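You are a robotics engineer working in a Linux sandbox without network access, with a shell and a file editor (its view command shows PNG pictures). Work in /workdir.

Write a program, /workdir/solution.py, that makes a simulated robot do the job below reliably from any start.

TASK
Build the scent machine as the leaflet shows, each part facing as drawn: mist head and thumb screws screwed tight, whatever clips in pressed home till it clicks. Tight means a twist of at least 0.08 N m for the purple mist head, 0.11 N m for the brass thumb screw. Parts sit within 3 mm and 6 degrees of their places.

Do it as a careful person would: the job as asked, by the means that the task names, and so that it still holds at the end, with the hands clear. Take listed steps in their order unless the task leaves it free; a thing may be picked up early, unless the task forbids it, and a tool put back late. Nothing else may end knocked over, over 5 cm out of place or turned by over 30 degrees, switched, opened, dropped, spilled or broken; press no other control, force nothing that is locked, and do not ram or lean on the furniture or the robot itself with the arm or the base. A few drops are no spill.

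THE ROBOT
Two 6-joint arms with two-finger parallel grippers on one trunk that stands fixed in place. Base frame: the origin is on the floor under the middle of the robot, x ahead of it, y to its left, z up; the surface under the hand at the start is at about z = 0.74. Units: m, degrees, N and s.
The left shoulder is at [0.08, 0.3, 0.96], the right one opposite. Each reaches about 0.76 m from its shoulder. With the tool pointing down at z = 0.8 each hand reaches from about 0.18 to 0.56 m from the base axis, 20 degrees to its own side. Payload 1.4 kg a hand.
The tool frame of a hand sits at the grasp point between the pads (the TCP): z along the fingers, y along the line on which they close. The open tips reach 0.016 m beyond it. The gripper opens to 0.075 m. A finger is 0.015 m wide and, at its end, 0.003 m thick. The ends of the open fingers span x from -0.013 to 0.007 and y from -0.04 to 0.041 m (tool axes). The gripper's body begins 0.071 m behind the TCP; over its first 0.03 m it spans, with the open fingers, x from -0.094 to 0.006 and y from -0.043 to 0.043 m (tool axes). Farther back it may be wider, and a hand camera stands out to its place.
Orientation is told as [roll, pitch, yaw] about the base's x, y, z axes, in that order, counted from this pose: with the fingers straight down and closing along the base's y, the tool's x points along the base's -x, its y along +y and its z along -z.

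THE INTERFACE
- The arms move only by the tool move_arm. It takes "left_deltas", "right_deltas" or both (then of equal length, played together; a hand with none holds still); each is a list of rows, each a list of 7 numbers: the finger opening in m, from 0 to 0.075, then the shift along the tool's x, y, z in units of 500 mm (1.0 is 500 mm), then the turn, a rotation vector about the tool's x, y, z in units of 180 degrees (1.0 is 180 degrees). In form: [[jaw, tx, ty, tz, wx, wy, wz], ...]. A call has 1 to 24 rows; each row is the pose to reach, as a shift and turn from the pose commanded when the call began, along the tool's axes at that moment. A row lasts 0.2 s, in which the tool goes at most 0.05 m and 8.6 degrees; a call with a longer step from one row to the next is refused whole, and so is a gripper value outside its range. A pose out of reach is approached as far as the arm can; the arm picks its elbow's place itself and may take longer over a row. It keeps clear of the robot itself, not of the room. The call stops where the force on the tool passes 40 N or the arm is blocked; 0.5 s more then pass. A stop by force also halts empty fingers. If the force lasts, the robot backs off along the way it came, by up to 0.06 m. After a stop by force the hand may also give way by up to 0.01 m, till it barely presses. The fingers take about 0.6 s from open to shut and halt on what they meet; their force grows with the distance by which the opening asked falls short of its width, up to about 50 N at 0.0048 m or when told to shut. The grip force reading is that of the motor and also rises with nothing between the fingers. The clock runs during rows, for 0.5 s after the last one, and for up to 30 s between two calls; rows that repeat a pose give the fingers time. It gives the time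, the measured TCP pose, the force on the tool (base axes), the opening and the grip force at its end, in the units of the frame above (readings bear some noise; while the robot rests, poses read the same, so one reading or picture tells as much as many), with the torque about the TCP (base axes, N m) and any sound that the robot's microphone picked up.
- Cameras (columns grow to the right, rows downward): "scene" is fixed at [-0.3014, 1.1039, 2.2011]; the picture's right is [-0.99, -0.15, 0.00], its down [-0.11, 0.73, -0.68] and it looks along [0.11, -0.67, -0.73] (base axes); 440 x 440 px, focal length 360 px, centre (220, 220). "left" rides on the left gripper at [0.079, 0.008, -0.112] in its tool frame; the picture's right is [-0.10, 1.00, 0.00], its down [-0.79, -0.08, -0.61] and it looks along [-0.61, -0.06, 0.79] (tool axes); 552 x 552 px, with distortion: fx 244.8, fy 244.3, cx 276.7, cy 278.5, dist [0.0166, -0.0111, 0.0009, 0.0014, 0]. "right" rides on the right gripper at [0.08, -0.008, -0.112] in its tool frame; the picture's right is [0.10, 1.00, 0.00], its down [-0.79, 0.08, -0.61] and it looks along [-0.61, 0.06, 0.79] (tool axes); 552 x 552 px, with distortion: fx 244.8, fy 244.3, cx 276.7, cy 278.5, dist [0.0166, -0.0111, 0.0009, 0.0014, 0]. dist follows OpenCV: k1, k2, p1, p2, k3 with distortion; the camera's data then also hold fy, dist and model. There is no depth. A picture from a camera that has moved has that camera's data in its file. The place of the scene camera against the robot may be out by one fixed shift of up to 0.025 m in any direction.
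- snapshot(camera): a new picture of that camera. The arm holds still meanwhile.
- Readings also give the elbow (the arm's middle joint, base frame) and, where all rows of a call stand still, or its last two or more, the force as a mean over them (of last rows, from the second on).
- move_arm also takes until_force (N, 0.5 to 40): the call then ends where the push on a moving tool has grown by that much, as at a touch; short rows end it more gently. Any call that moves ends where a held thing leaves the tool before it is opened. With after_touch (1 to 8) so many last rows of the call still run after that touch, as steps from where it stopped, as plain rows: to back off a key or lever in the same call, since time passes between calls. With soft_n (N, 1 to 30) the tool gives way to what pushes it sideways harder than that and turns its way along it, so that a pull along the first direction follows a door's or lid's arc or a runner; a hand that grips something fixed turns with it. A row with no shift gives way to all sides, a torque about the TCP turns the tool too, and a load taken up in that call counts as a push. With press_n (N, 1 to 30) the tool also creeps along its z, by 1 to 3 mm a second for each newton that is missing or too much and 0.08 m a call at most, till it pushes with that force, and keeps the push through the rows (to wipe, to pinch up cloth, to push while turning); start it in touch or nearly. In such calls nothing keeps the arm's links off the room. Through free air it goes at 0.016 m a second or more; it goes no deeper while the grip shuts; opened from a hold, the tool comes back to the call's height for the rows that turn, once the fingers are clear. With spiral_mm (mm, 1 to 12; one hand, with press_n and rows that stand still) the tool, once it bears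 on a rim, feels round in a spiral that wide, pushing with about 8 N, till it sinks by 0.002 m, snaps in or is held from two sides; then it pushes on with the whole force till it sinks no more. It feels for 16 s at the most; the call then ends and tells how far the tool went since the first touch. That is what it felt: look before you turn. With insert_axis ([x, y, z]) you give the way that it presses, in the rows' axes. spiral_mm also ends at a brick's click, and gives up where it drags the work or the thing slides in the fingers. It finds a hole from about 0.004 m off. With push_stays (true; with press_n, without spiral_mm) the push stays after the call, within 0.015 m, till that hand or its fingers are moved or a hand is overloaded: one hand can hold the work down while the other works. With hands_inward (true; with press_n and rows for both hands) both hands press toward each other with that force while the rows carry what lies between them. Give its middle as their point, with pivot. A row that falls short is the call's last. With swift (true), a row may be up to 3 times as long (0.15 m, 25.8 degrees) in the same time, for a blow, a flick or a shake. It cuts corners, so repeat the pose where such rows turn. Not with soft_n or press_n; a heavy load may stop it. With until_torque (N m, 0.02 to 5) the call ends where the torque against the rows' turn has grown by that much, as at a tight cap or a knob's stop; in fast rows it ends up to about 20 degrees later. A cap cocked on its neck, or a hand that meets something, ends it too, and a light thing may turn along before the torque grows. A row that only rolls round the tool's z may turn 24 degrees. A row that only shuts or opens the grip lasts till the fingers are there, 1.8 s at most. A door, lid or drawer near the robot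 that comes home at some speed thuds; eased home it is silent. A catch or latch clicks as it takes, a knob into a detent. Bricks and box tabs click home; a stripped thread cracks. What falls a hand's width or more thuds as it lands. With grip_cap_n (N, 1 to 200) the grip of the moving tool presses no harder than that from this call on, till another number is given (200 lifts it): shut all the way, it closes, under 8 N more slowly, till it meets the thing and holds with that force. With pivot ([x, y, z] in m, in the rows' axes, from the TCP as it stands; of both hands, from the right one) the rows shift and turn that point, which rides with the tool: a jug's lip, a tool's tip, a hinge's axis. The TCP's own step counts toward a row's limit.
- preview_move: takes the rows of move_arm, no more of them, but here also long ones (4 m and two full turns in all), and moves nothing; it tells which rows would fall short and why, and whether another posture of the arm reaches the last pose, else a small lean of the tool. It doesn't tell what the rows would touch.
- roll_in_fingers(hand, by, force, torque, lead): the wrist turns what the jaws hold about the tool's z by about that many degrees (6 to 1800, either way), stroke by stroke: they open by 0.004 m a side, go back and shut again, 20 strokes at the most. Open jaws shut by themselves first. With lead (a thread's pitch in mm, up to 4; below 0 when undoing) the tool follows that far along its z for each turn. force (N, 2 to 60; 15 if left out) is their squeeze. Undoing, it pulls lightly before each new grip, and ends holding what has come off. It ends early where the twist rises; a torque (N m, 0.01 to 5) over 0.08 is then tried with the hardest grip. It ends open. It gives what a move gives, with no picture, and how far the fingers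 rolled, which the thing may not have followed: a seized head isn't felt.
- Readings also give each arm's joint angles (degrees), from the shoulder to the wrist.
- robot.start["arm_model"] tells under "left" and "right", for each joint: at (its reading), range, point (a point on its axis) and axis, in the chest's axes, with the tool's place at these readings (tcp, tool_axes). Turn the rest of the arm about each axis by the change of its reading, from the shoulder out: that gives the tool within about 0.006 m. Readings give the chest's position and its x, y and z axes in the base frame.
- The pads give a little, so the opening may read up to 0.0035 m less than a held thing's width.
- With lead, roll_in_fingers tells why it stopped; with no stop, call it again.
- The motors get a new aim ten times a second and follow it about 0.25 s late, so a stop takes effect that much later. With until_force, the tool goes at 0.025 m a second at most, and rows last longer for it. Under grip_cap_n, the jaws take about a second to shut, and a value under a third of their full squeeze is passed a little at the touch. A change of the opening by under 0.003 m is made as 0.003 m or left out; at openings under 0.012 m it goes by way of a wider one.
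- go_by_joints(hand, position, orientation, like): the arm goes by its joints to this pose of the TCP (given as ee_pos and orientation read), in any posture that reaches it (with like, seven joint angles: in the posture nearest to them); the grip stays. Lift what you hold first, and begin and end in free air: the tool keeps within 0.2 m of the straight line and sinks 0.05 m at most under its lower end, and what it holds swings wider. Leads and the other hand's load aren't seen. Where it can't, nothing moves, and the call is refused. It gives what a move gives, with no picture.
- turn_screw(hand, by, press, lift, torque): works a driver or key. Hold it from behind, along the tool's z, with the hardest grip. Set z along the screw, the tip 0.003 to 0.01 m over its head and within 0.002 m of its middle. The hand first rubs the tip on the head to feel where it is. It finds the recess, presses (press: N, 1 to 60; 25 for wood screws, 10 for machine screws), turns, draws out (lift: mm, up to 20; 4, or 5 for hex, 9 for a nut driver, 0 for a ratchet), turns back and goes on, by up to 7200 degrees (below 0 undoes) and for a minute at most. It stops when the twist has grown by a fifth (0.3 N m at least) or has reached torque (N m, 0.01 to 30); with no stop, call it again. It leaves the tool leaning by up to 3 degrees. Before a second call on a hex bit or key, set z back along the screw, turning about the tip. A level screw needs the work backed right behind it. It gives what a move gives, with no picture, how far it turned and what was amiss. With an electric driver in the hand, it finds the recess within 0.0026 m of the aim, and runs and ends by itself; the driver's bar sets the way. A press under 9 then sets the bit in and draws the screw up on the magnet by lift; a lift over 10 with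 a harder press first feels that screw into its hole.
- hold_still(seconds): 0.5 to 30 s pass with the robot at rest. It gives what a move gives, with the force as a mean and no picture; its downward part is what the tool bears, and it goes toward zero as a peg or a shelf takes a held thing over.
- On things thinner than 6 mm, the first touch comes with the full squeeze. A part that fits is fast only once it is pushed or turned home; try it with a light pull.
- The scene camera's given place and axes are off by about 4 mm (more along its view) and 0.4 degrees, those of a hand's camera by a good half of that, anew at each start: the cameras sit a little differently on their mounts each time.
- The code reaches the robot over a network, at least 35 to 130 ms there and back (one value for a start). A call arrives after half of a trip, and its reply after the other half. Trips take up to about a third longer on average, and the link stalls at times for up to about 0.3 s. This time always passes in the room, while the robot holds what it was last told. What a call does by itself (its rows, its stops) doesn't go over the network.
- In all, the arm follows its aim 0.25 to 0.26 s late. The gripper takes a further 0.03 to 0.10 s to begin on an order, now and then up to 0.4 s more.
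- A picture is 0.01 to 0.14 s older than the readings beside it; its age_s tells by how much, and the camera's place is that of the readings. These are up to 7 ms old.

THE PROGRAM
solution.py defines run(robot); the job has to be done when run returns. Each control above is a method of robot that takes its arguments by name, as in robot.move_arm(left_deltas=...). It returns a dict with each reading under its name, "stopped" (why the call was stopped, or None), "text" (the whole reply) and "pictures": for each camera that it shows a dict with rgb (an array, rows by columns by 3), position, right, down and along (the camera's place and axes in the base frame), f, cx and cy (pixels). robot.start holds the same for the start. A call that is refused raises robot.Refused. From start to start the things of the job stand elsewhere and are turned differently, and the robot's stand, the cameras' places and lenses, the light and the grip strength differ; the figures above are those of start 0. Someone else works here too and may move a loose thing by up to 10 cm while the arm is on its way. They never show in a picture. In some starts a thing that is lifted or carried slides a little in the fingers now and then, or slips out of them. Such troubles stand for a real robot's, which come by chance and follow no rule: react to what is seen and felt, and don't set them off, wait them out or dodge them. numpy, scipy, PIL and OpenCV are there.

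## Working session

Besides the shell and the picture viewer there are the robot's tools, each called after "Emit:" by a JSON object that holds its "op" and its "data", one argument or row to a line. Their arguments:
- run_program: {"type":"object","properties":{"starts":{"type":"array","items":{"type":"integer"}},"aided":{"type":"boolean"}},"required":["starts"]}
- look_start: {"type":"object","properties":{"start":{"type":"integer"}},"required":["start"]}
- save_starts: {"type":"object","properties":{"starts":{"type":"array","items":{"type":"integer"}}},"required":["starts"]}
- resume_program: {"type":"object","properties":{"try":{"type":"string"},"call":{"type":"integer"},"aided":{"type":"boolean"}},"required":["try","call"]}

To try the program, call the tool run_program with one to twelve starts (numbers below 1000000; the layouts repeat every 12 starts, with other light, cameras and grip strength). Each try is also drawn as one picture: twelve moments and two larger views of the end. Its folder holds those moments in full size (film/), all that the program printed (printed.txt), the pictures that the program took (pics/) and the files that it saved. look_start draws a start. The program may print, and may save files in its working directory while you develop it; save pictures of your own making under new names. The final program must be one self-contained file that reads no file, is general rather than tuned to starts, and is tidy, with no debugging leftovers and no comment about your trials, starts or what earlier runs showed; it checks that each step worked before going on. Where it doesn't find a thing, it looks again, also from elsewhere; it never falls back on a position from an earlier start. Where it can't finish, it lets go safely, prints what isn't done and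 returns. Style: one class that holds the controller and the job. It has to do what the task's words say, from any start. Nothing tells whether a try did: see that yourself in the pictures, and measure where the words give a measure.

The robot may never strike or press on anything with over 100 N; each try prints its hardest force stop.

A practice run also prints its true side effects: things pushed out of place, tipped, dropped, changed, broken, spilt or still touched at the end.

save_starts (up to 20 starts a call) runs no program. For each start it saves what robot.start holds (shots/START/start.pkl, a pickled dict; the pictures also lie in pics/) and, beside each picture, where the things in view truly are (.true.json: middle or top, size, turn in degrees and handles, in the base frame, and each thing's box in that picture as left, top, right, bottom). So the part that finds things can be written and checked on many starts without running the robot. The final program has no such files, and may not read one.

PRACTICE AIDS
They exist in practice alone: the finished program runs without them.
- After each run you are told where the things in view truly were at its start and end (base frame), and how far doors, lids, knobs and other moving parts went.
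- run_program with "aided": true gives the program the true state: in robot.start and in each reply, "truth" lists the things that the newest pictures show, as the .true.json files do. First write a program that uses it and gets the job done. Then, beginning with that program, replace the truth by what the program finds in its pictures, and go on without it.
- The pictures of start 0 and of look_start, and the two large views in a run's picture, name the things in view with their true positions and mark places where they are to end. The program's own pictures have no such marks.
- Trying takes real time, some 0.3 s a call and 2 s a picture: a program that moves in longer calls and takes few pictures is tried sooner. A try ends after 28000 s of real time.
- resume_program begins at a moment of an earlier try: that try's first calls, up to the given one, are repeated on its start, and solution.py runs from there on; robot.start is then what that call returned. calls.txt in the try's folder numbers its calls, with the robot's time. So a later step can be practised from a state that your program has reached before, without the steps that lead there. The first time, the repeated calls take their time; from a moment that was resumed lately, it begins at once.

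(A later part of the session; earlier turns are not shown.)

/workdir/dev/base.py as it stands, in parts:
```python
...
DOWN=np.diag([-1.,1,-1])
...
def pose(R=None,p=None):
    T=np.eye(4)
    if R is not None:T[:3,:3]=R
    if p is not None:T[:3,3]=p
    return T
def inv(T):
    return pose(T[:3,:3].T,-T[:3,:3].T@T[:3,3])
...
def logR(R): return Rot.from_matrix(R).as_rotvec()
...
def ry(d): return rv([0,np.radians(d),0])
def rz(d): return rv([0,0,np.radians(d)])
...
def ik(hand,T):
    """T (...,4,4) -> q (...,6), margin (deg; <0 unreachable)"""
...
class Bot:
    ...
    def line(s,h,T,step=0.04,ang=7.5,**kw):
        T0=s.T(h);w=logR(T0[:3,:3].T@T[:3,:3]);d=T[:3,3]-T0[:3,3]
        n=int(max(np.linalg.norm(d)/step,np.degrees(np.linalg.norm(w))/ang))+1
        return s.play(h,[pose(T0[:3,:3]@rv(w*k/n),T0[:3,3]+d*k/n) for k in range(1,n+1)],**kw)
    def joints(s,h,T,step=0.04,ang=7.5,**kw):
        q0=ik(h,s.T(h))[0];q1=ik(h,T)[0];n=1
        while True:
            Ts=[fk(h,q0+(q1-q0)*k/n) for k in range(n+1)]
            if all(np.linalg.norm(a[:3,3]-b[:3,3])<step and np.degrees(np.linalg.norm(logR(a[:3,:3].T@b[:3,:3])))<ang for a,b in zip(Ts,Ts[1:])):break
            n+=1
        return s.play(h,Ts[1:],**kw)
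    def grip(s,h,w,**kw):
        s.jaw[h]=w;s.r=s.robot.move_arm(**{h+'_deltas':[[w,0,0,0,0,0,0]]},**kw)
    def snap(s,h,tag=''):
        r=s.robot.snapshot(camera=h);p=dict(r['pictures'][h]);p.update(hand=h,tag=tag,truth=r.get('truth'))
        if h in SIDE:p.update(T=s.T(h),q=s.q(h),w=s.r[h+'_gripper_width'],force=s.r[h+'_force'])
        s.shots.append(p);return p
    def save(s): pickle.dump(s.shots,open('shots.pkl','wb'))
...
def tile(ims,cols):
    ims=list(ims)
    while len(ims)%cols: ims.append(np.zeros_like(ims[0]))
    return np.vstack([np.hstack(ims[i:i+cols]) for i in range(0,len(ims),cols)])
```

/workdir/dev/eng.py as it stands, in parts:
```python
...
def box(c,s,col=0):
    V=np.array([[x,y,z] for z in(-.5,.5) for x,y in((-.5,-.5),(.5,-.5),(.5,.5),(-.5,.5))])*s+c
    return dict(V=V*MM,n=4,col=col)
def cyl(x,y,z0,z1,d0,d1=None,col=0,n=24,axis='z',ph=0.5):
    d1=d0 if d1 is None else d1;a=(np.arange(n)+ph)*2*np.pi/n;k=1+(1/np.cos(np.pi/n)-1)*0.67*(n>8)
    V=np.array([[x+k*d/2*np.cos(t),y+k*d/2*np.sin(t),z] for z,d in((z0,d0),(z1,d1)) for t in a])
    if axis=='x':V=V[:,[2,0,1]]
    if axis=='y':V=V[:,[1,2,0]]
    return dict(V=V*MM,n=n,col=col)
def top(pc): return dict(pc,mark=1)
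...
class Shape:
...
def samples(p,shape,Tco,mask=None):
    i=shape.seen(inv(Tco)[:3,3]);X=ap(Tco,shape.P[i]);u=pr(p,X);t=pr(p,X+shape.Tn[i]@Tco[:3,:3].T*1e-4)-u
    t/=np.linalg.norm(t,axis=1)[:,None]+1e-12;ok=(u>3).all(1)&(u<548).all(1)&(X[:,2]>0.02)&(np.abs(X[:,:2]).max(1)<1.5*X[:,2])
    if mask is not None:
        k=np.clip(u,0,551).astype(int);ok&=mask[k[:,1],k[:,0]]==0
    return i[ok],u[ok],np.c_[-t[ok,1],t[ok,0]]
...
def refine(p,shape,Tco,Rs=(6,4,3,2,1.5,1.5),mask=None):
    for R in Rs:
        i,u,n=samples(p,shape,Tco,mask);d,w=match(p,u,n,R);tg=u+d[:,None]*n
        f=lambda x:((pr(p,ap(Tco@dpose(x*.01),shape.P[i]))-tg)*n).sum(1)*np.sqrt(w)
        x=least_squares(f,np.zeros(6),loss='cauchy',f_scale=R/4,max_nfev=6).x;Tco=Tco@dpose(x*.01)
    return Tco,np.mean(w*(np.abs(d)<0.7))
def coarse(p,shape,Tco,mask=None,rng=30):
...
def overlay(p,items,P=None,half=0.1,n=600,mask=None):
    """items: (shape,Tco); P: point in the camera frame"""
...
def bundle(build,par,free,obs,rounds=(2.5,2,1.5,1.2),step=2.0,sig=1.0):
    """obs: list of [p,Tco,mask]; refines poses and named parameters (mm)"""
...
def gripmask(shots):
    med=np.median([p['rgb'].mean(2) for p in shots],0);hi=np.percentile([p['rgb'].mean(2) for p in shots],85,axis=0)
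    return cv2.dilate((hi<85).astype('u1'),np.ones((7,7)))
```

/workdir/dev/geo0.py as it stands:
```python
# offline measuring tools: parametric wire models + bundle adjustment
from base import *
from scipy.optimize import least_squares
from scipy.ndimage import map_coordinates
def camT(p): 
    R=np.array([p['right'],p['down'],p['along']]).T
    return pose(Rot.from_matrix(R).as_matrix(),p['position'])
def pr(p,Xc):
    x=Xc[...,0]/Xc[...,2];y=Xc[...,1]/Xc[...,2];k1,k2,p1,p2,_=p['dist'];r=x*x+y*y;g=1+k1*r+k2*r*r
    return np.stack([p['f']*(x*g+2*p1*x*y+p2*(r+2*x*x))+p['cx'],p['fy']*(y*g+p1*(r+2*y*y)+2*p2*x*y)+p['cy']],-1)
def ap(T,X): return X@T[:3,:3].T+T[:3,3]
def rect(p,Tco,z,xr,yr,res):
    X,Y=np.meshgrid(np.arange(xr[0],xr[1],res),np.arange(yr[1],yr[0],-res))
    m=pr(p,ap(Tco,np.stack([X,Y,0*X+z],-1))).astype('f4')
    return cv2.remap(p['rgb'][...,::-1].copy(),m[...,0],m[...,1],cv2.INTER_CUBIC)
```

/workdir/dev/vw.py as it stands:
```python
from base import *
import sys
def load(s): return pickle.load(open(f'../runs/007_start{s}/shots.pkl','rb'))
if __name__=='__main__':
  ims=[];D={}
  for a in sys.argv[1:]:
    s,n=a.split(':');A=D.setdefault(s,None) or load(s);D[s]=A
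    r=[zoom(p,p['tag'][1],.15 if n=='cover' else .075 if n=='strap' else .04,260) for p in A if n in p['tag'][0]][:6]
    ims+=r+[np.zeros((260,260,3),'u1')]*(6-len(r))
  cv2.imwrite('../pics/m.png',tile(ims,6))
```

View /workdir/pics/m2.png

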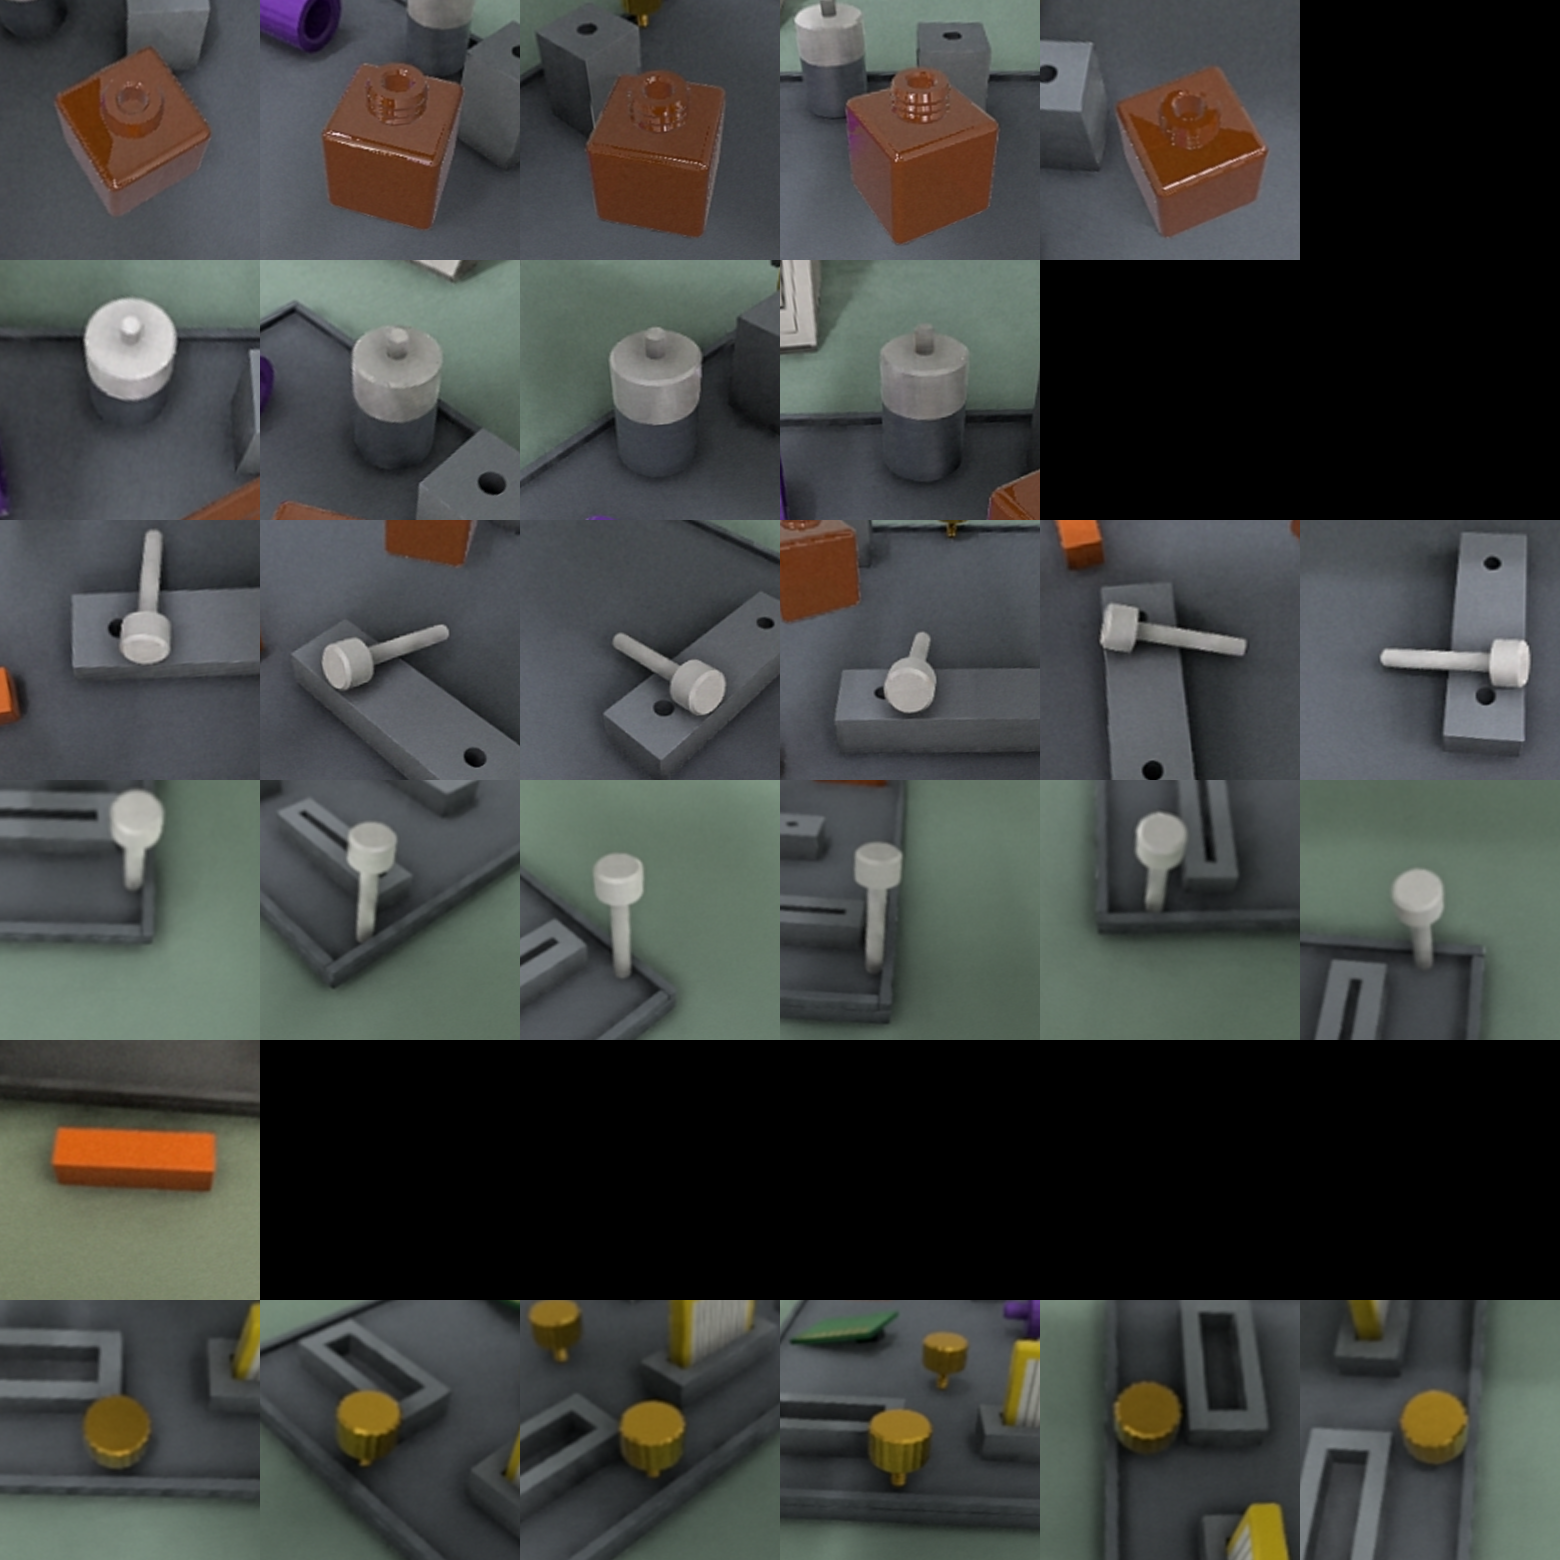

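View /workdir/pics/m.png

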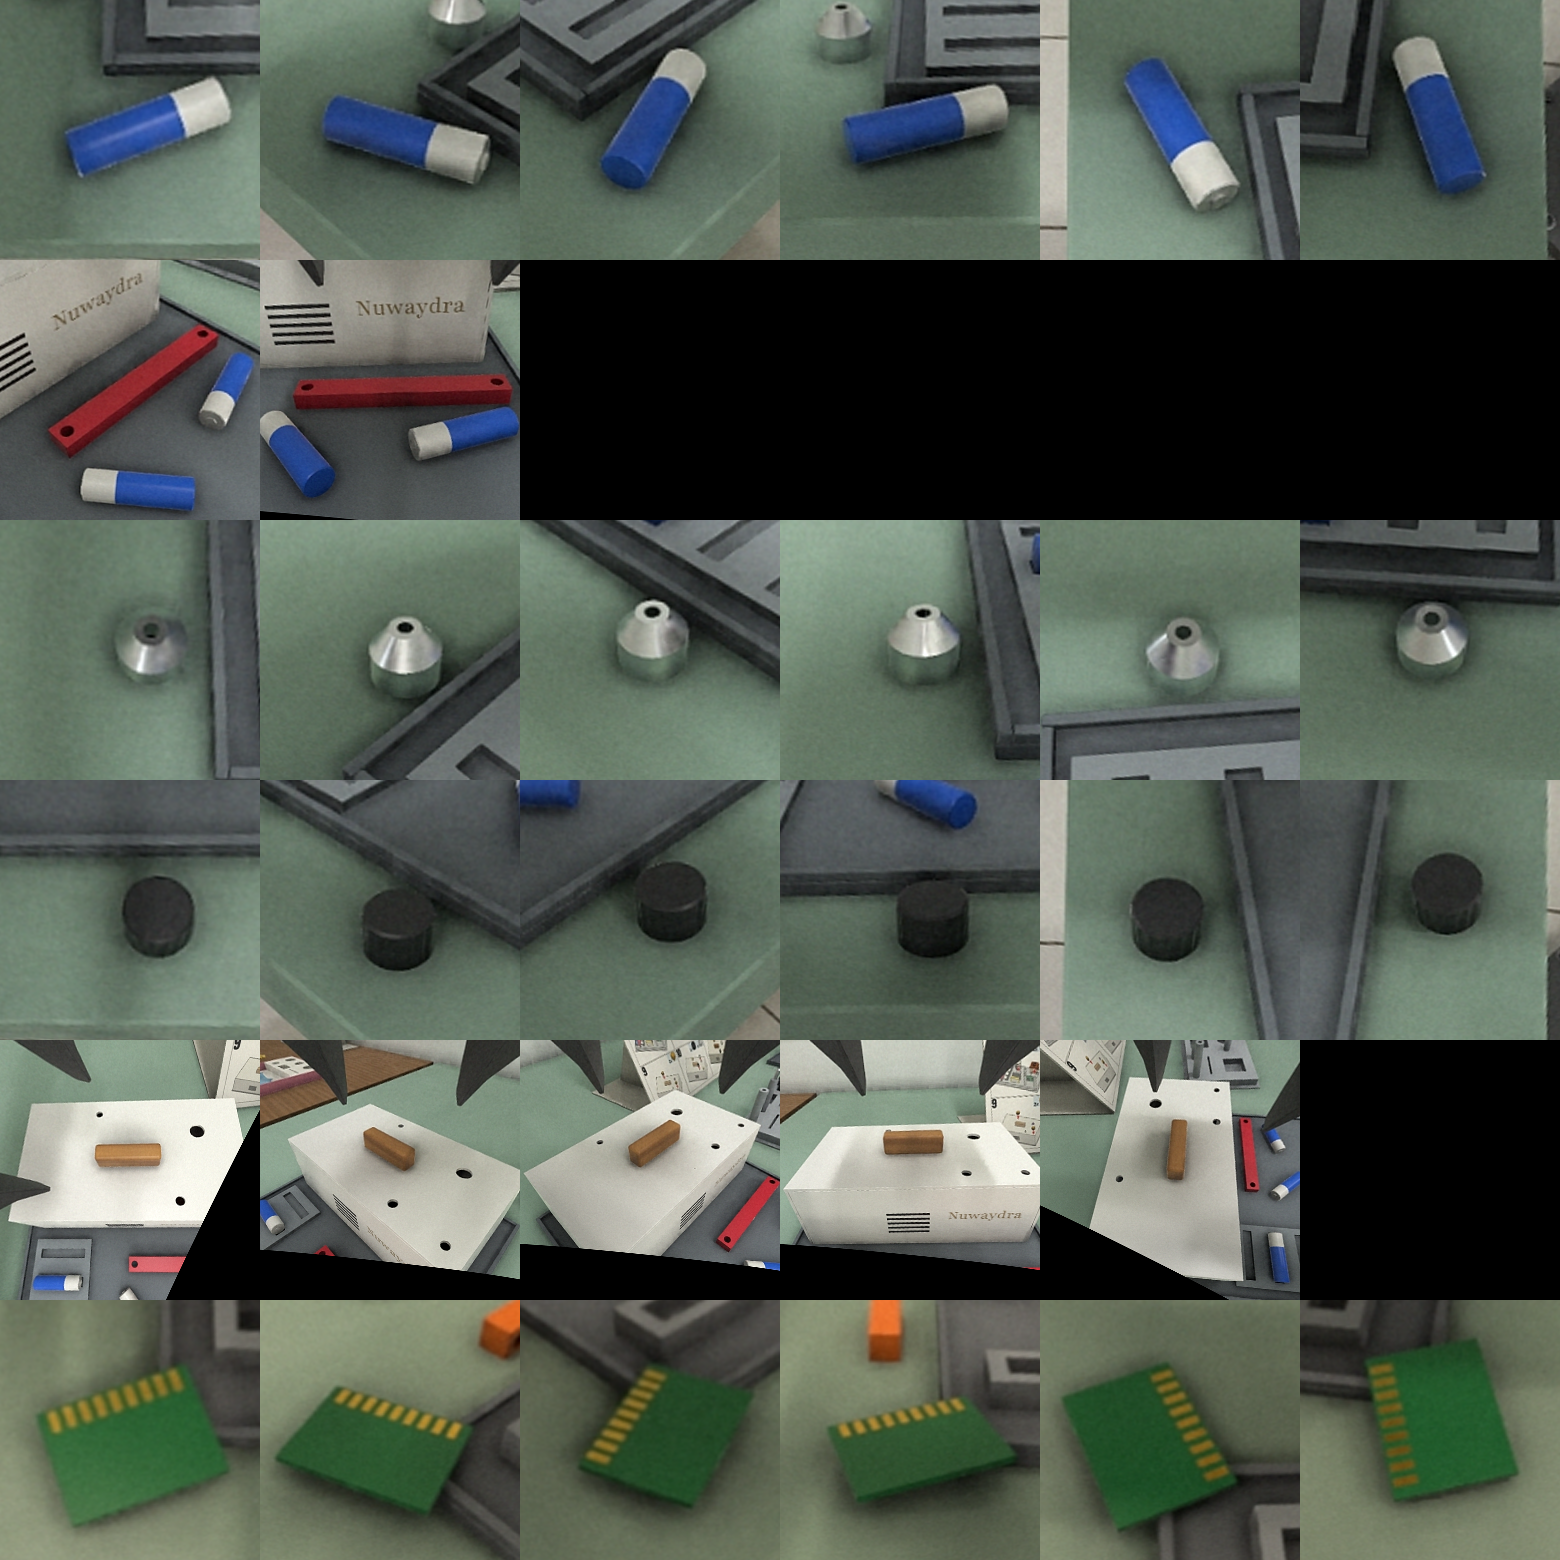

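```bash
cd /workdir
cat > solution.py <<'EOF'
import sys; sys.path.insert(0,'/workdir/dev')
from base import *
def run(robot):
    b=Bot(robot);log=open('log.txt','w')
    P=np.array([.42,-.05,1.0])
    L=pose(rz(-65)@ry(-65)@DOWN,[.42,.08,1.06]);print(ik('left',L),file=log)
    b.joints('left',L)
    for yaw,w in ((0,.075),(0,0),(90,.075),(90,0.0),(90,0.03),(45,.075),(-70,.075)):
        T=pose(rz(yaw)@DOWN,[.42,-.12,.93]);b.jaw['right']=w
        b.joints('right',T);b.grip('right',w);p=b.snap('left',(yaw,w));p['other']=b.T('right');b.snap('right',(yaw,w))
    b.joints('left',pose(DOWN,[.3,.3,.98]))
    # small-step response
    h='right'
    for T in (pose(rz(20)@DOWN,[.42,-.15,.88]),pose(rz(20)@ry(-30)@DOWN,[.55,-.3,.85])):
      b.joints(h,T);print('arrive',((b.T(h)-T)[:3,3]*1e3),file=log)
      for ax in range(3):
        for d in (1,1,1,1,1,-1,-1,-1,-1,-1,-1,-1,3,3,-3,-3):
            A=b.T(h);e=np.eye(3)[ax]*d*1e-3
            b.line(h,pose(A[:3,:3],A[:3,3]+e));B=b.T(h)
            print(ax,d,((B-A)[:3,3]*1e3).round(1),np.degrees(logR(B[:3,:3]@A[:3,:3].T)).round(1),b.r[h+'_force'],file=log)
    b.save()
EOF
```

```text
(no output)
```

Emit:
{"op": "run_program", "data": {
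  "starts": [0]
}}

```text
start 0: the program ran to its end; ended at 114 s after 128 calls; force stops 0; side effects: none; picture: runs/008_start0/film.png
truly, at the start (base frame, m): scent machine chassis middle [0.51, -0.123, 0.784], turned 97.0 degrees; black fan middle [0.524, -0.287, 0.76], turned 25.0 degrees; yellow air filter middle [0.412, -0.449, 0.768], turned -90.0 degrees; air pump middle [0.628, -0.402, 0.771], turned -40.0 degrees; square oil bottle middle [0.567, -0.437, 0.769], turned 28.0 degrees; white suction tube middle [0.493, -0.483, 0.763], turned -118.0 degrees; white cover middle [0.572, 0.185, 0.794], turned -90.0 degrees; blue cell middle [0.343, 0.3, 0.747], turned -69.0 degrees; blue cell middle [0.42, 0.18, 0.753], turned 40.0 degrees; blue cell middle [0.448, 0.268, 0.756], turned -90.0 degrees; blue cell middle [0.428, 0.103, 0.753], turned 107.0 degrees; red cell strap middle [0.467, 0.13, 0.751], turned 0.0 degrees; green circuit card middle [0.361, -0.555, 0.746], turned -77.0 degrees; orange air bridge middle [0.46, -0.416, 0.753], turned 100.0 degrees; purple mist head middle [0.592, -0.338, 0.761], turned -168.0 degrees; brass thumb screw middle [0.344, -0.45, 0.752], turned 67.0 degrees
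truly, at the end (base frame, m): scent machine chassis middle [0.51, -0.123, 0.784], turned 97.0 degrees; black fan middle [0.524, -0.287, 0.76], turned 25.0 degrees; yellow air filter middle [0.412, -0.449, 0.768], turned -90.0 degrees; air pump middle [0.628, -0.402, 0.771], turned -40.0 degrees; square oil bottle middle [0.567, -0.437, 0.769], turned 28.0 degrees; white suction tube middle [0.493, -0.483, 0.763], turned -118.0 degrees; white cover middle [0.572, 0.185, 0.794], turned -90.0 degrees; blue cell middle [0.343, 0.3, 0.747], turned -69.0 degrees; blue cell middle [0.448, 0.268, 0.756], turned -90.0 degrees; green circuit card middle [0.361, -0.555, 0.746], turned -77.0 degrees; orange air bridge middle [0.46, -0.416, 0.753], turned 100.0 degrees; purple mist head middle [0.592, -0.338, 0.761], turned -168.0 degrees; brass thumb screw middle [0.641, -0.508, 0.758], turned 83.0 degrees; brass thumb screw middle [0.344, -0.45, 0.752], turned 67.0 degrees; machine fittings board middle [0.512, -0.45, 0.763], turned -90.0 degrees; scent machine leaflet middle [0.793, -0.136, 0.873], turned -84.0 degrees
```

```bash
cd /workdir/dev; head -52 ../runs/008_start0/log.txt | tr -s ' ' | paste - - ; python3 -c "
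from geo0 import *
A=[p for p in pickle.load(open('../runs/008_start0/shots.pkl','rb')) if p['hand']=='left']
ims=[]
for k,ax in((0,1),(2,0),(3,0)):
    p=A[k];T=inv(camT(p))@p['other']
    M=pose(np.array([[-1,0,0],[0,0,-1],[0,-1,0.]]).T) if ax else pose(np.array([[0,1,0],[0,0,-1],[-1,0,0.]]).T)
    im=rect(p,T@M,0.0,(-.13,.13) if ax else (-.1,.1),(-.03,.23),0.0004)
    im=(255*(im/255.)**.6).astype('u1')
    for x in range(25 if ax else 0,im.shape[1],50):cv2.line(im,(x,0),(x,650),(0,0,255) if x==im.shape[1]//2 else (255,200,0))
    for y in range(25,650,50):cv2.line(im,(0,y),(1400,y),(0,0,255) if y==575 else (255,200,0))
    ims.append(im[:650])
cv2.imwrite('../pics/m.png',np.hstack(ims))
"
```

```text
(array([ 0.3184, -0.0488, 1.9069, 0.3103, 0.8497, -0.4223]), np.float64(46.68438419097157))	arrive [-0.4 -1.9 4.9]
0 1 [-0.6 0.8 -0.3] [-0.1 -0. 0.2] [-1.7, -0.9, 0.8]	0 1 [ 3.2 1.7 -0.8] [ 0. -0.4 -0. ] [2.7, 1.5, 0.7]
0 1 [ 0.2 0.1 -0.2] [0. 0. 0.] [-1.4, -1.1, 0.1]	0 1 [0.8 0.3 1.4] [ 0.1 -0.2 -0. ] [-1.1, -0.2, 0.3]
0 1 [ 1.3 0.2 -0.4] [0. 0. 0.] [-2.3, -0.4, -0.5]	0 -1 [0. 0.1 0.3] [ 0.1 -0.1 0. ] [1.2, 1.2, 0.6]
0 -1 [ 0. -0.1 -0.3] [-0.1 -0. -0. ] [-0.2, -1.1, -0.1]	0 -1 [-1.8 -0.4 -1.3] [-0.1 0.4 0.1] [5.1, 1.9, 1.1]
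0 -1 [-0.8 -0.5 -0.5] [-0. 0.1 -0.1] [2.9, 1.0, 0.1]	0 -1 [-1.7 0.3 -0.8] [-0.1 0.2 0.1] [5.1, 2.3, 0.7]
0 -1 [-0.6 -0.8 -0.6] [-0. 0.1 0. ] [1.8, 0.0, -0.7]	0 -1 [-0.7 -0.6 -1.3] [-0. 0.1 0. ] [1.6, 0.4, 0.0]
0 3 [1.7 0.7 1.2] [ 0.1 -0.3 -0. ] [-1.2, 0.0, -0.5]	0 3 [4.9 1.7 2.9] [ 0.3 -0.6 0. ] [-1.4, -1.7, 0.0]
0 -3 [-3.7 -0.7 -2.7] [-0.3 0.5 -0. ] [7.1, 2.2, -0.4]	0 -3 [-3.8 -1.3 -1.8] [-0.1 0.4 0.1] [1.5, 0.5, 0.1]
1 1 [-0.3 0.7 0.1] [-0. 0.1 0.1] [0.7, -0.5, -0.4]	1 1 [0. 0.9 0.3] [ 0. -0.1 0. ] [-2.4, -1.3, -0.5]
1 1 [-0.1 0.4 0.2] [0. 0. 0.1] [-0.3, 0.1, 0.4]	1 1 [0.2 1. 0.2] [ 0. -0.1 0. ] [-1.6, -0.4, 0.7]
1 1 [-0.3 1.4 0.2] [0. 0. 0.] [-0.2, -0.5, 0.1]	1 -1 [-0.1 0.3 0.1] [ 0. -0.1 0. ] [0.3, 0.0, -0.5]
1 -1 [ 0.3 -1.4 -0.3] [-0. 0. -0.1] [-0.1, 0.3, -0.7]	1 -1 [0. 0.2 0. ] [0. 0. 0.] [0.6, 0.0, 1.3]
1 -1 [-0.4 -0.5 0. ] [-0. 0.1 0. ] [2.5, 0.1, 0.3]	1 -1 [ 0.1 -0.6 0.2] [0. 0. 0.] [-0.1, 0.9, 0.0]
1 -1 [ 0.5 -0.9 0.1] [ 0. -0.1 -0. ] [1.8, 1.4, 0.2]	1 -1 [-0.7 -0.3 0.9] [0. 0. 0.] [-1.8, -0.2, 0.0]
1 3 [-0.2 1.2 -0.5] [-0. 0.1 0.1] [-3.2, -1.2, -1.1]	1 3 [1.2 0.9 1.1] [ 0.1 -0.3 -0. ] [-1.0, -0.6, 0.0]
1 -3 [ 0.5 -1.6 0.2] [ 0. -0.1 -0.2] [2.4, 1.7, -0.4]	1 -3 [-1.5 -1.2 -1.5] [-0.1 0.4 0.1] [1.0, 1.0, 1.4]
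2 1 [ 0. -0.9 0.4] [0. 0. 0.] [4.7, 3.9, 0.1]	2 1 [-0.3 0.2 -0.2] [-0. 0.1 -0. ] [0.8, 0.3, 0.5]
2 1 [ 0.1 0.1 -0.1] [ 0. -0.1 0. ] [0.8, 0.4, 0.1]	2 1 [-0.3 -0.2 0.4] [-0. 0.1 -0. ] [-0.8, 0.4, -0.9]
2 1 [1.2 0.1 1.1] [ 0. -0.1 0. ] [0.3, 0.0, 0.5]	2 -1 [ 0.4 -0.4 0.7] [ 0. -0.1 -0.1] [5.1, 2.1, 0.4]
2 -1 [-0.9 1.6 0.3] [ 0. -0.1 0.2] [4.5, 1.8, 0.4]	2 -1 [ 0.3 -0.7 -0.4] [-0. 0.1 -0.1] [1.5, 0.7, 0.2]
2 -1 [-0.9 -0.2 -1. ] [-0. 0.1 0.1] [1.4, 0.9, 0.6]	2 -1 [ 0.7 -0.6 -0.3] [-0. -0. -0.1] [1.0, 0.9, 0.3]
2 -1 [ 0.1 -0.2 0. ] [0. 0. 0.] [0.6, 0.1, 0.1]	2 -1 [ 0. 0.1 -0.9] [ 0. -0.1 -0. ] [0.2, 0.9, 0.3]
2 3 [-0.1 -0.2 0.3] [ 0. -0. -0.1] [-0.6, -0.4, -1.2]	2 3 [0.7 0.2 1.9] [0. 0. 0.] [-0.7, -0.1, -0.4]
2 -3 [ 0.3 0.1 -0.2] [ 0. -0.1 0. ] [-1.5, 0.0, 1.2]	2 -3 [-0.9 1. -1.6] [ 0. -0. 0.2] [3.7, 0.6, 0.2]
arrive [ 0.2 -0.2 -2.1]	0 1 [-0.3 -1.1 -0.5] [ 0.1 0. -0.1] [-0.2, 0.6, -0.3]
```

View /workdir/pics/m.png

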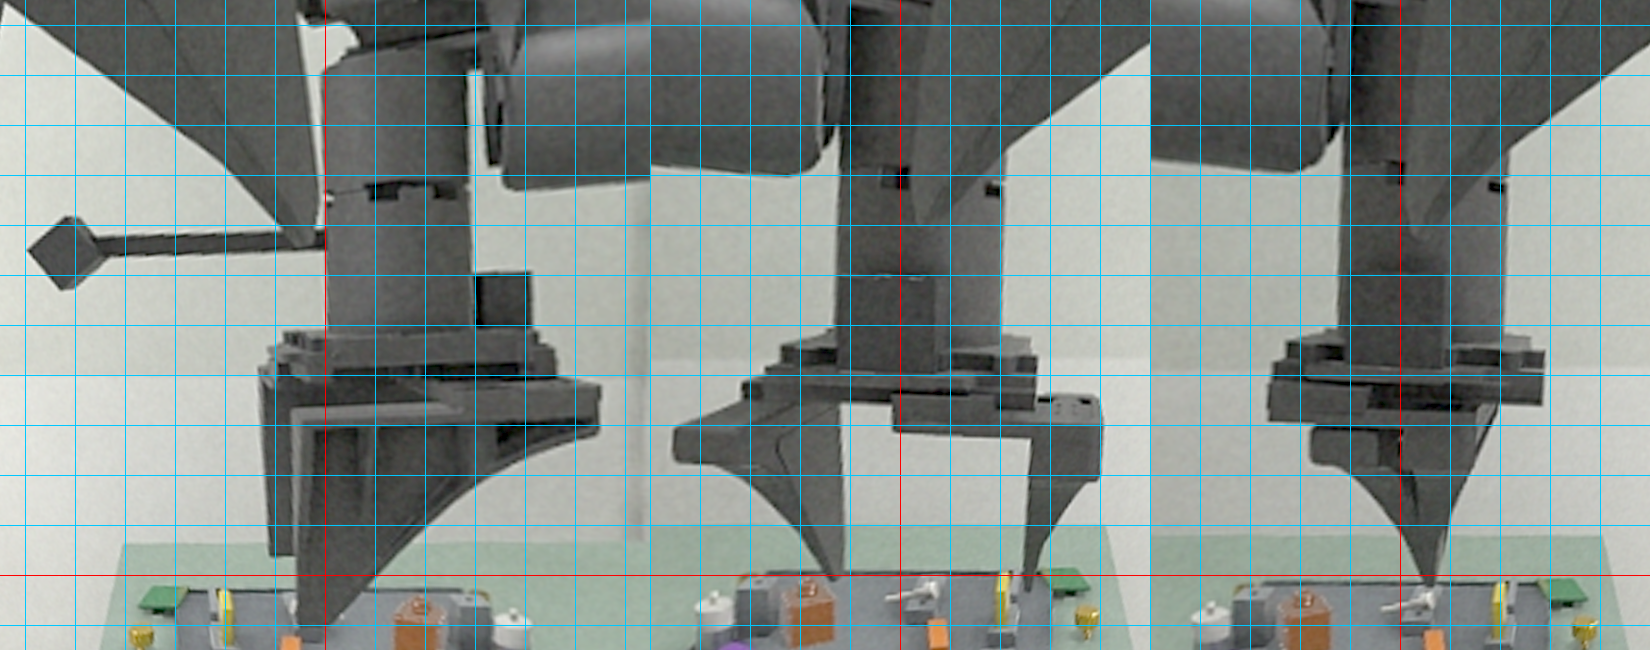

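```bash
cd /workdir/dev
python3 -c "
from geo0 import *
import glob
seen={}
for f in glob.glob('../runs/*/shots.pkl'):
    for p in pickle.load(open(f,'rb')):
        for t in p['truth'] or []:
            if 'board' in t['name']:seen[f[8:18],t['name']]=t
for k in sorted(seen):print(k[0],*seen[k].values())
A=[p for p in pickle.load(open('../runs/008_start0/shots.pkl','rb')) if p['hand']=='right']
ims=[]
for k,mode in((0,0),(0,1)):
    p=A[k];T=inv(camT(p))@p['T']
    if mode==0:im=rect(p,T@pose(np.array([[0,1,0],[0,0,-1],[-1,0,0.]]).T),-0.007,(-.08,.08),(-.02,.1),0.0002)
    else:im=rect(p,T@pose(np.array([[-1,0,0],[0,0,-1],[0,-1,0.]]).T),-0.0375,(-.02,.1),(-.02,.1),0.0002)
    im=(255*(im/255.)**.6).astype('u1')
    for x in range(0,im.shape[1],50):cv2.line(im,(x,0),(x,650),(0,0,255) if x==(100 if mode else 400) else (255,200,0))
    for y in range(0,650,50):cv2.line(im,(0,y),(1400,y),(0,0,255) if y==500 else (255,200,0))
    ims.append(im[:600])
cv2.imwrite('../pics/m.png',np.hstack(ims))
A=pickle.load(open('../runs/007_start0/shots.pkl','rb'))
ims=[]
for k,c in((2,(.503,.185)),(5,(.512,-.45))):
    p=A[k];im=rect(p,inv(camT(p))@pose(rz(-90),[*c,.746]),0,(-.17,.17),(-.17,.17),0.0005)[:680,:680];im=(255*(im/255.)**.7).astype('u1')
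    for x in range(40,680,100):cv2.line(im,(x,0),(x,680),(0,0,255));cv2.line(im,(0,x),(680,x),(0,0,255))
    ims.append(im)
cv2.imwrite('../pics/m2.png',np.hstack(ims))
"
```

```text
005_start0 machine fittings board [0.512, -0.45, 0.763] [0.26, 0.28, 0.046] -90.0 0 [0.74, 0.786]
005_start0 machine parts board [0.503, 0.185, 0.745] [0.26, 0.28, 0.011] -90.0 0 [0.74, 0.751]
006_start0 machine fittings board [0.512, -0.45, 0.763] [0.26, 0.28, 0.046] -90.0 0 [0.74, 0.786]
006_start0 machine parts board [0.503, 0.185, 0.745] [0.26, 0.28, 0.011] -90.0 0 [0.74, 0.751]
006_start8 machine fittings board [0.571, -0.297, 0.763] [0.26, 0.28, 0.046] -90.0 0 [0.74, 0.786]
006_start8 machine parts board [0.553, 0.348, 0.745] [0.26, 0.28, 0.011] -89.0 0 [0.74, 0.751]
007_start0 machine fittings board [0.512, -0.45, 0.763] [0.26, 0.28, 0.046] -90.0 0 [0.74, 0.786]
007_start0 machine parts board [0.503, 0.185, 0.745] [0.26, 0.28, 0.011] -90.0 0 [0.74, 0.751]
007_start2 machine fittings board [0.553, -0.275, 0.763] [0.26, 0.28, 0.046] -90.0 0 [0.74, 0.786]
007_start2 machine parts board [0.553, 0.335, 0.745] [0.26, 0.28, 0.011] -90.0 0 [0.74, 0.751]
007_start3 machine fittings board [0.496, -0.411, 0.763] [0.26, 0.28, 0.046] -89.0 0 [0.74, 0.786]
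007_start3 machine parts board [0.503, 0.185, 0.745] [0.26, 0.28, 0.011] -90.0 0 [0.74, 0.751]
```

View /workdir/pics/m.png

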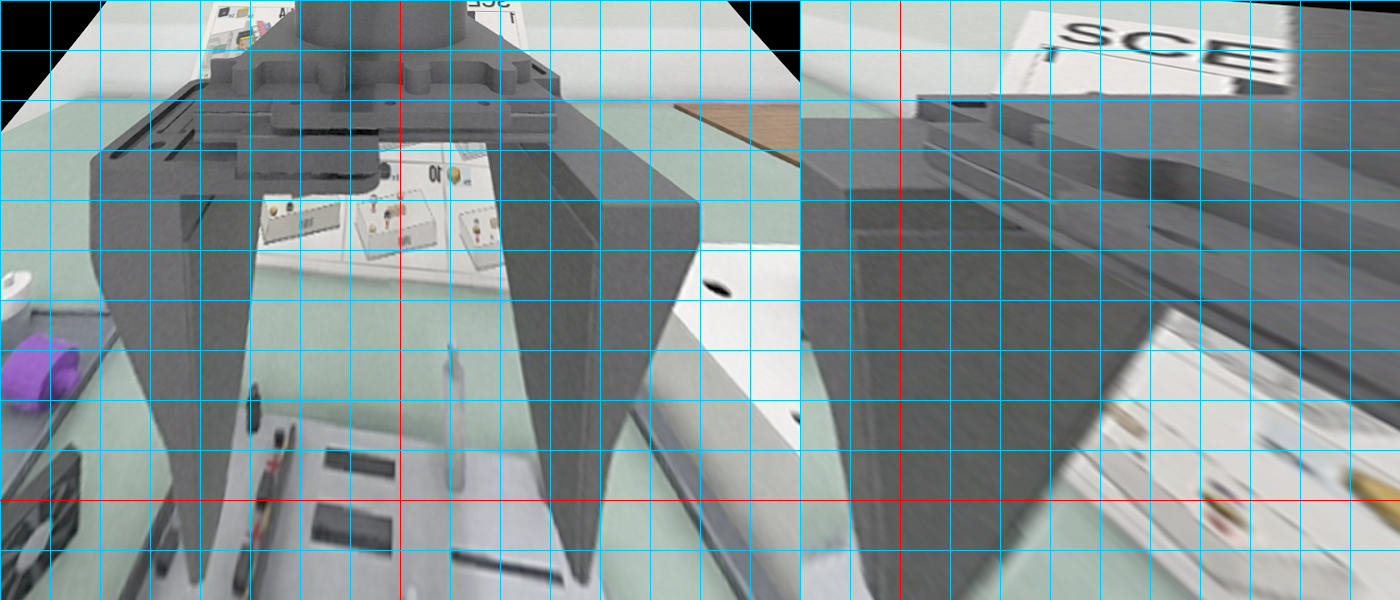

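View /workdir/pics/m2.png

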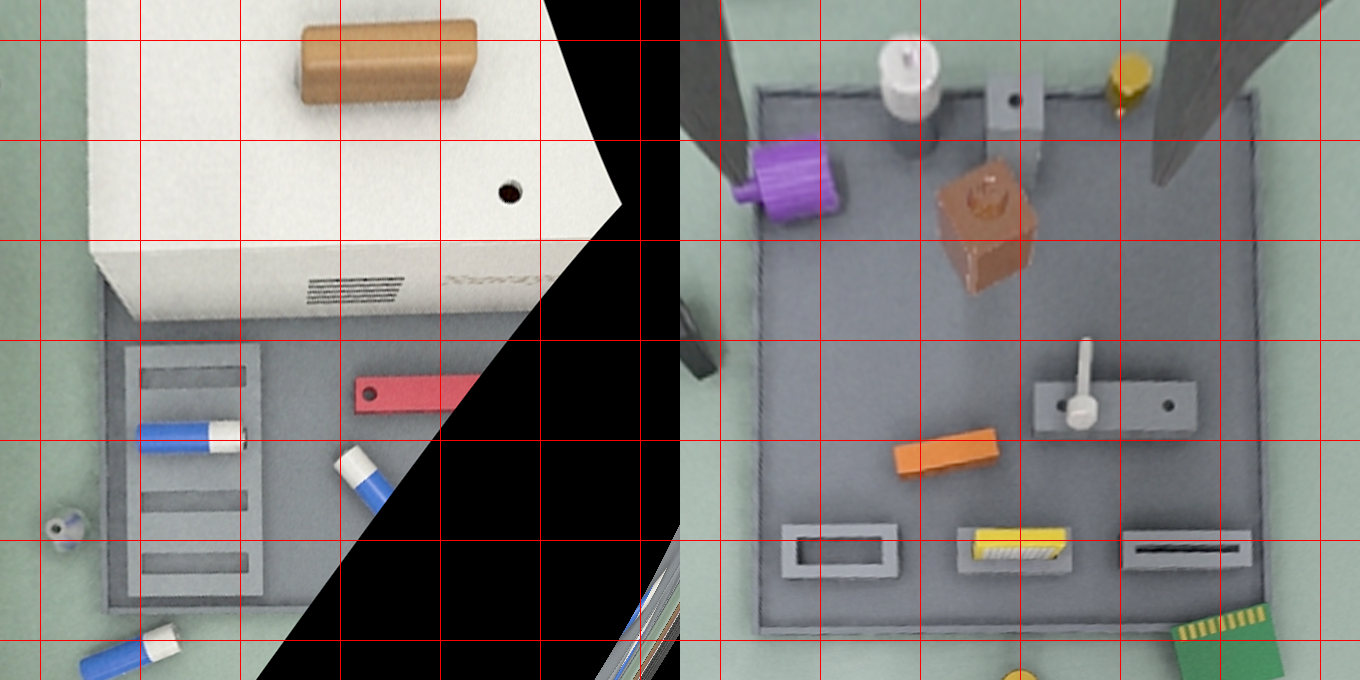

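```bash
cd /workdir/dev; cat > fittray.py <<'EOF'
from eng import *
def rim(g):
    return [box([0,0,g.zf/2],[260,280,g.zf])]+[box([s*(130-g.rt/2),0,(g.zf+g.zr)/2],[g.rt,280,g.zr-g.zf]) for s in(-1,1)]+[box([0,s*(140-g.rt/2),(g.zf+g.zr)/2],[260,g.rt,g.zr-g.zf]) for s in(-1,1)]
def blk(g,x,y,l,w,z): return box([x,y,(g.zf+z)/2],[l,w,z-g.zf])
def right(q):
    g=type('o',(),q)
    return rim(g)+[blk(g,g.ax,g.ay,g.al,g.aw,g.az),top(blk(g,g.ax,g.ay,g.al2,g.aw2,g.az)),blk(g,g.bx,g.ay,g.bl,g.bw,g.az),blk(g,g.cx,g.ay,g.cl,g.cw,g.cz),top(blk(g,g.cx,g.ay,g.cl2,g.cw2,g.cz)),
      blk(g,g.sx,g.sy,g.sl,g.sw,g.sz),top(cyl(g.sx-g.so,g.sy,6,g.sz,g.sd)),top(cyl(g.sx+g.so,g.sy,6,g.sz,g.sd)),blk(g,g.tx,g.ty,g.tl,g.tl,g.tz),top(cyl(g.tx,g.ty,6,g.tz,g.td))]
def left(q):
    g=type('o',(),q)
    return rim(g)+[blk(g,g.nx,g.ny,g.nl,g.nw,g.nz)]+[top(blk(g,g.nx,g.ny+k*g.np,g.sl,g.sw,g.nz)) for k in(-1.5,-.5,.5,1.5)]
def cover(q):
    g=type('o',(),q)
    return [box([0,0,g.z/2],[224,g.w,g.z]),box([g.hx,g.hy,(g.z+97)/2],[g.hl,g.hw,97-g.z]),top(cyl(-32,48,0,g.z,g.d1)),top(cyl(98,-48,0,g.z,g.d1)),top(cyl(47,-47,0,g.z,g.d2)),top(cyl(70,25,0,g.z,g.d3))]
J={'fittings':(right,dict(zf=6,zr=9,rt=4,ax=-85,ay=-100,al=56,aw=26,az=18,al2=42,aw2=14,bx=0,bl=56,bw=22,cx=85,cl=64,cw=18,cz=18,cl2=51,cw2=4,sx=50,sy=-30,sl=78,sw=24,sz=19,so=25,sd=6,tx=0,ty=97,tl=24,tz=46,td=7),'right',.74),
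   'parts b':(left,dict(zf=6,zr=9,rt=4,nx=-83,ny=-70,nl=66,nw=122,nz=11,np=30,sl=52,sw=10),'left',.74),
   'cover':(cover,dict(z=81,w=129,hx=0,hy=0,hl=60,hw=18,d1=7,d2=8,d3=13),'left',.746)}
import sys
ims=[]
for name,(build,par,h,z) in J.items():
    obs=[];S=Shape(build(par),3)
    for s in(0,3):
        A=[p for p in pickle.load(open(f'../runs/007_start{s}/shots.pkl','rb'))];t=[t for p in A for t in p['truth'] if name in t['name']][0]
        A=[p for p in A if p['hand']==h];mask=gripmask(A);Tw=pose(rz(t['yaw']),t['centre'][:2]+[z])
        for p in A[:-3:(2 if h=='right' else 1)]:
            T=inv(camT(p))@Tw
            if len(samples(p,S,T,mask)[0])<(330 if name!='cover' else 200):continue
            T,sc=refine(p,S,coarse(p,S,T,mask),mask=mask)
            if sc>.12:obs.append([p,T,mask,sc])
    obs.sort(key=lambda o:-o[3]);obs=[o[:3] for o in obs[:20]];print(name,len(obs))
    bundle(build,par,[k for k in par if k not in('zf','tz')],obs,(4,3,3,2,2,1.5),3)
    S=Shape(build(par),3);ims+=[overlay(p,[(S,T)],T[:3,3],.17,520,m) for p,T,m in obs[:2]]
cv2.imwrite('../pics/m.png',tile(ims,3))
EOF
time python3 fittray.py
```

```text
fittings 20
zr=9.52(0.01) rt=3.48(0.01) ax=-85.06(0.03) ay=-100.12(0.01) al=55.97(0.04) aw=25.91(0.02) az=17.66(0.03) al2=41.41(0.06) aw2=13.52(0.03) bx=0.08(0.03) bl=55.83(0.04) bw=21.98(0.02) cx=85.16(0.04) cl=63.93(0.06) cw=17.91(0.02) cz=16.78(0.04) cl2=51.56(0.10) cw2=3.88(0.02) sx=50.07(0.03) sy=-30.02(0.02) sl=79.86(0.04) sw=23.83(0.02) sz=19.74(0.03) so=26.07(0.02) sd=5.85(0.03) tx=-0.03(0.03) ty=99.90(0.03) tl=25.79(0.02) td=6.67(0.03)
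med res 0.16562862694263458
parts b 20
zr=5.98(0.01) rt=3.53(0.01) nx=-83.11(0.02) ny=-70.03(0.02) nl=65.81(0.02) nw=121.91(0.04) nz=7.18(0.02) np=30.04(0.01) sl=52.36(0.03) sw=10.34(0.01)
med res 0.20692451298236847
cover 20
z=76.78(0.03) w=129.95(0.03) hx=-0.83(0.03) hy=-5.57(0.03) hl=59.07(0.05) hw=14.16(0.04) d1=5.86(0.06) d2=8.15(0.05) d3=14.21(0.08)
med res 0.17890925705432892
real	0m44.005s
user	0m44.278s
sys	0m2.027s
```

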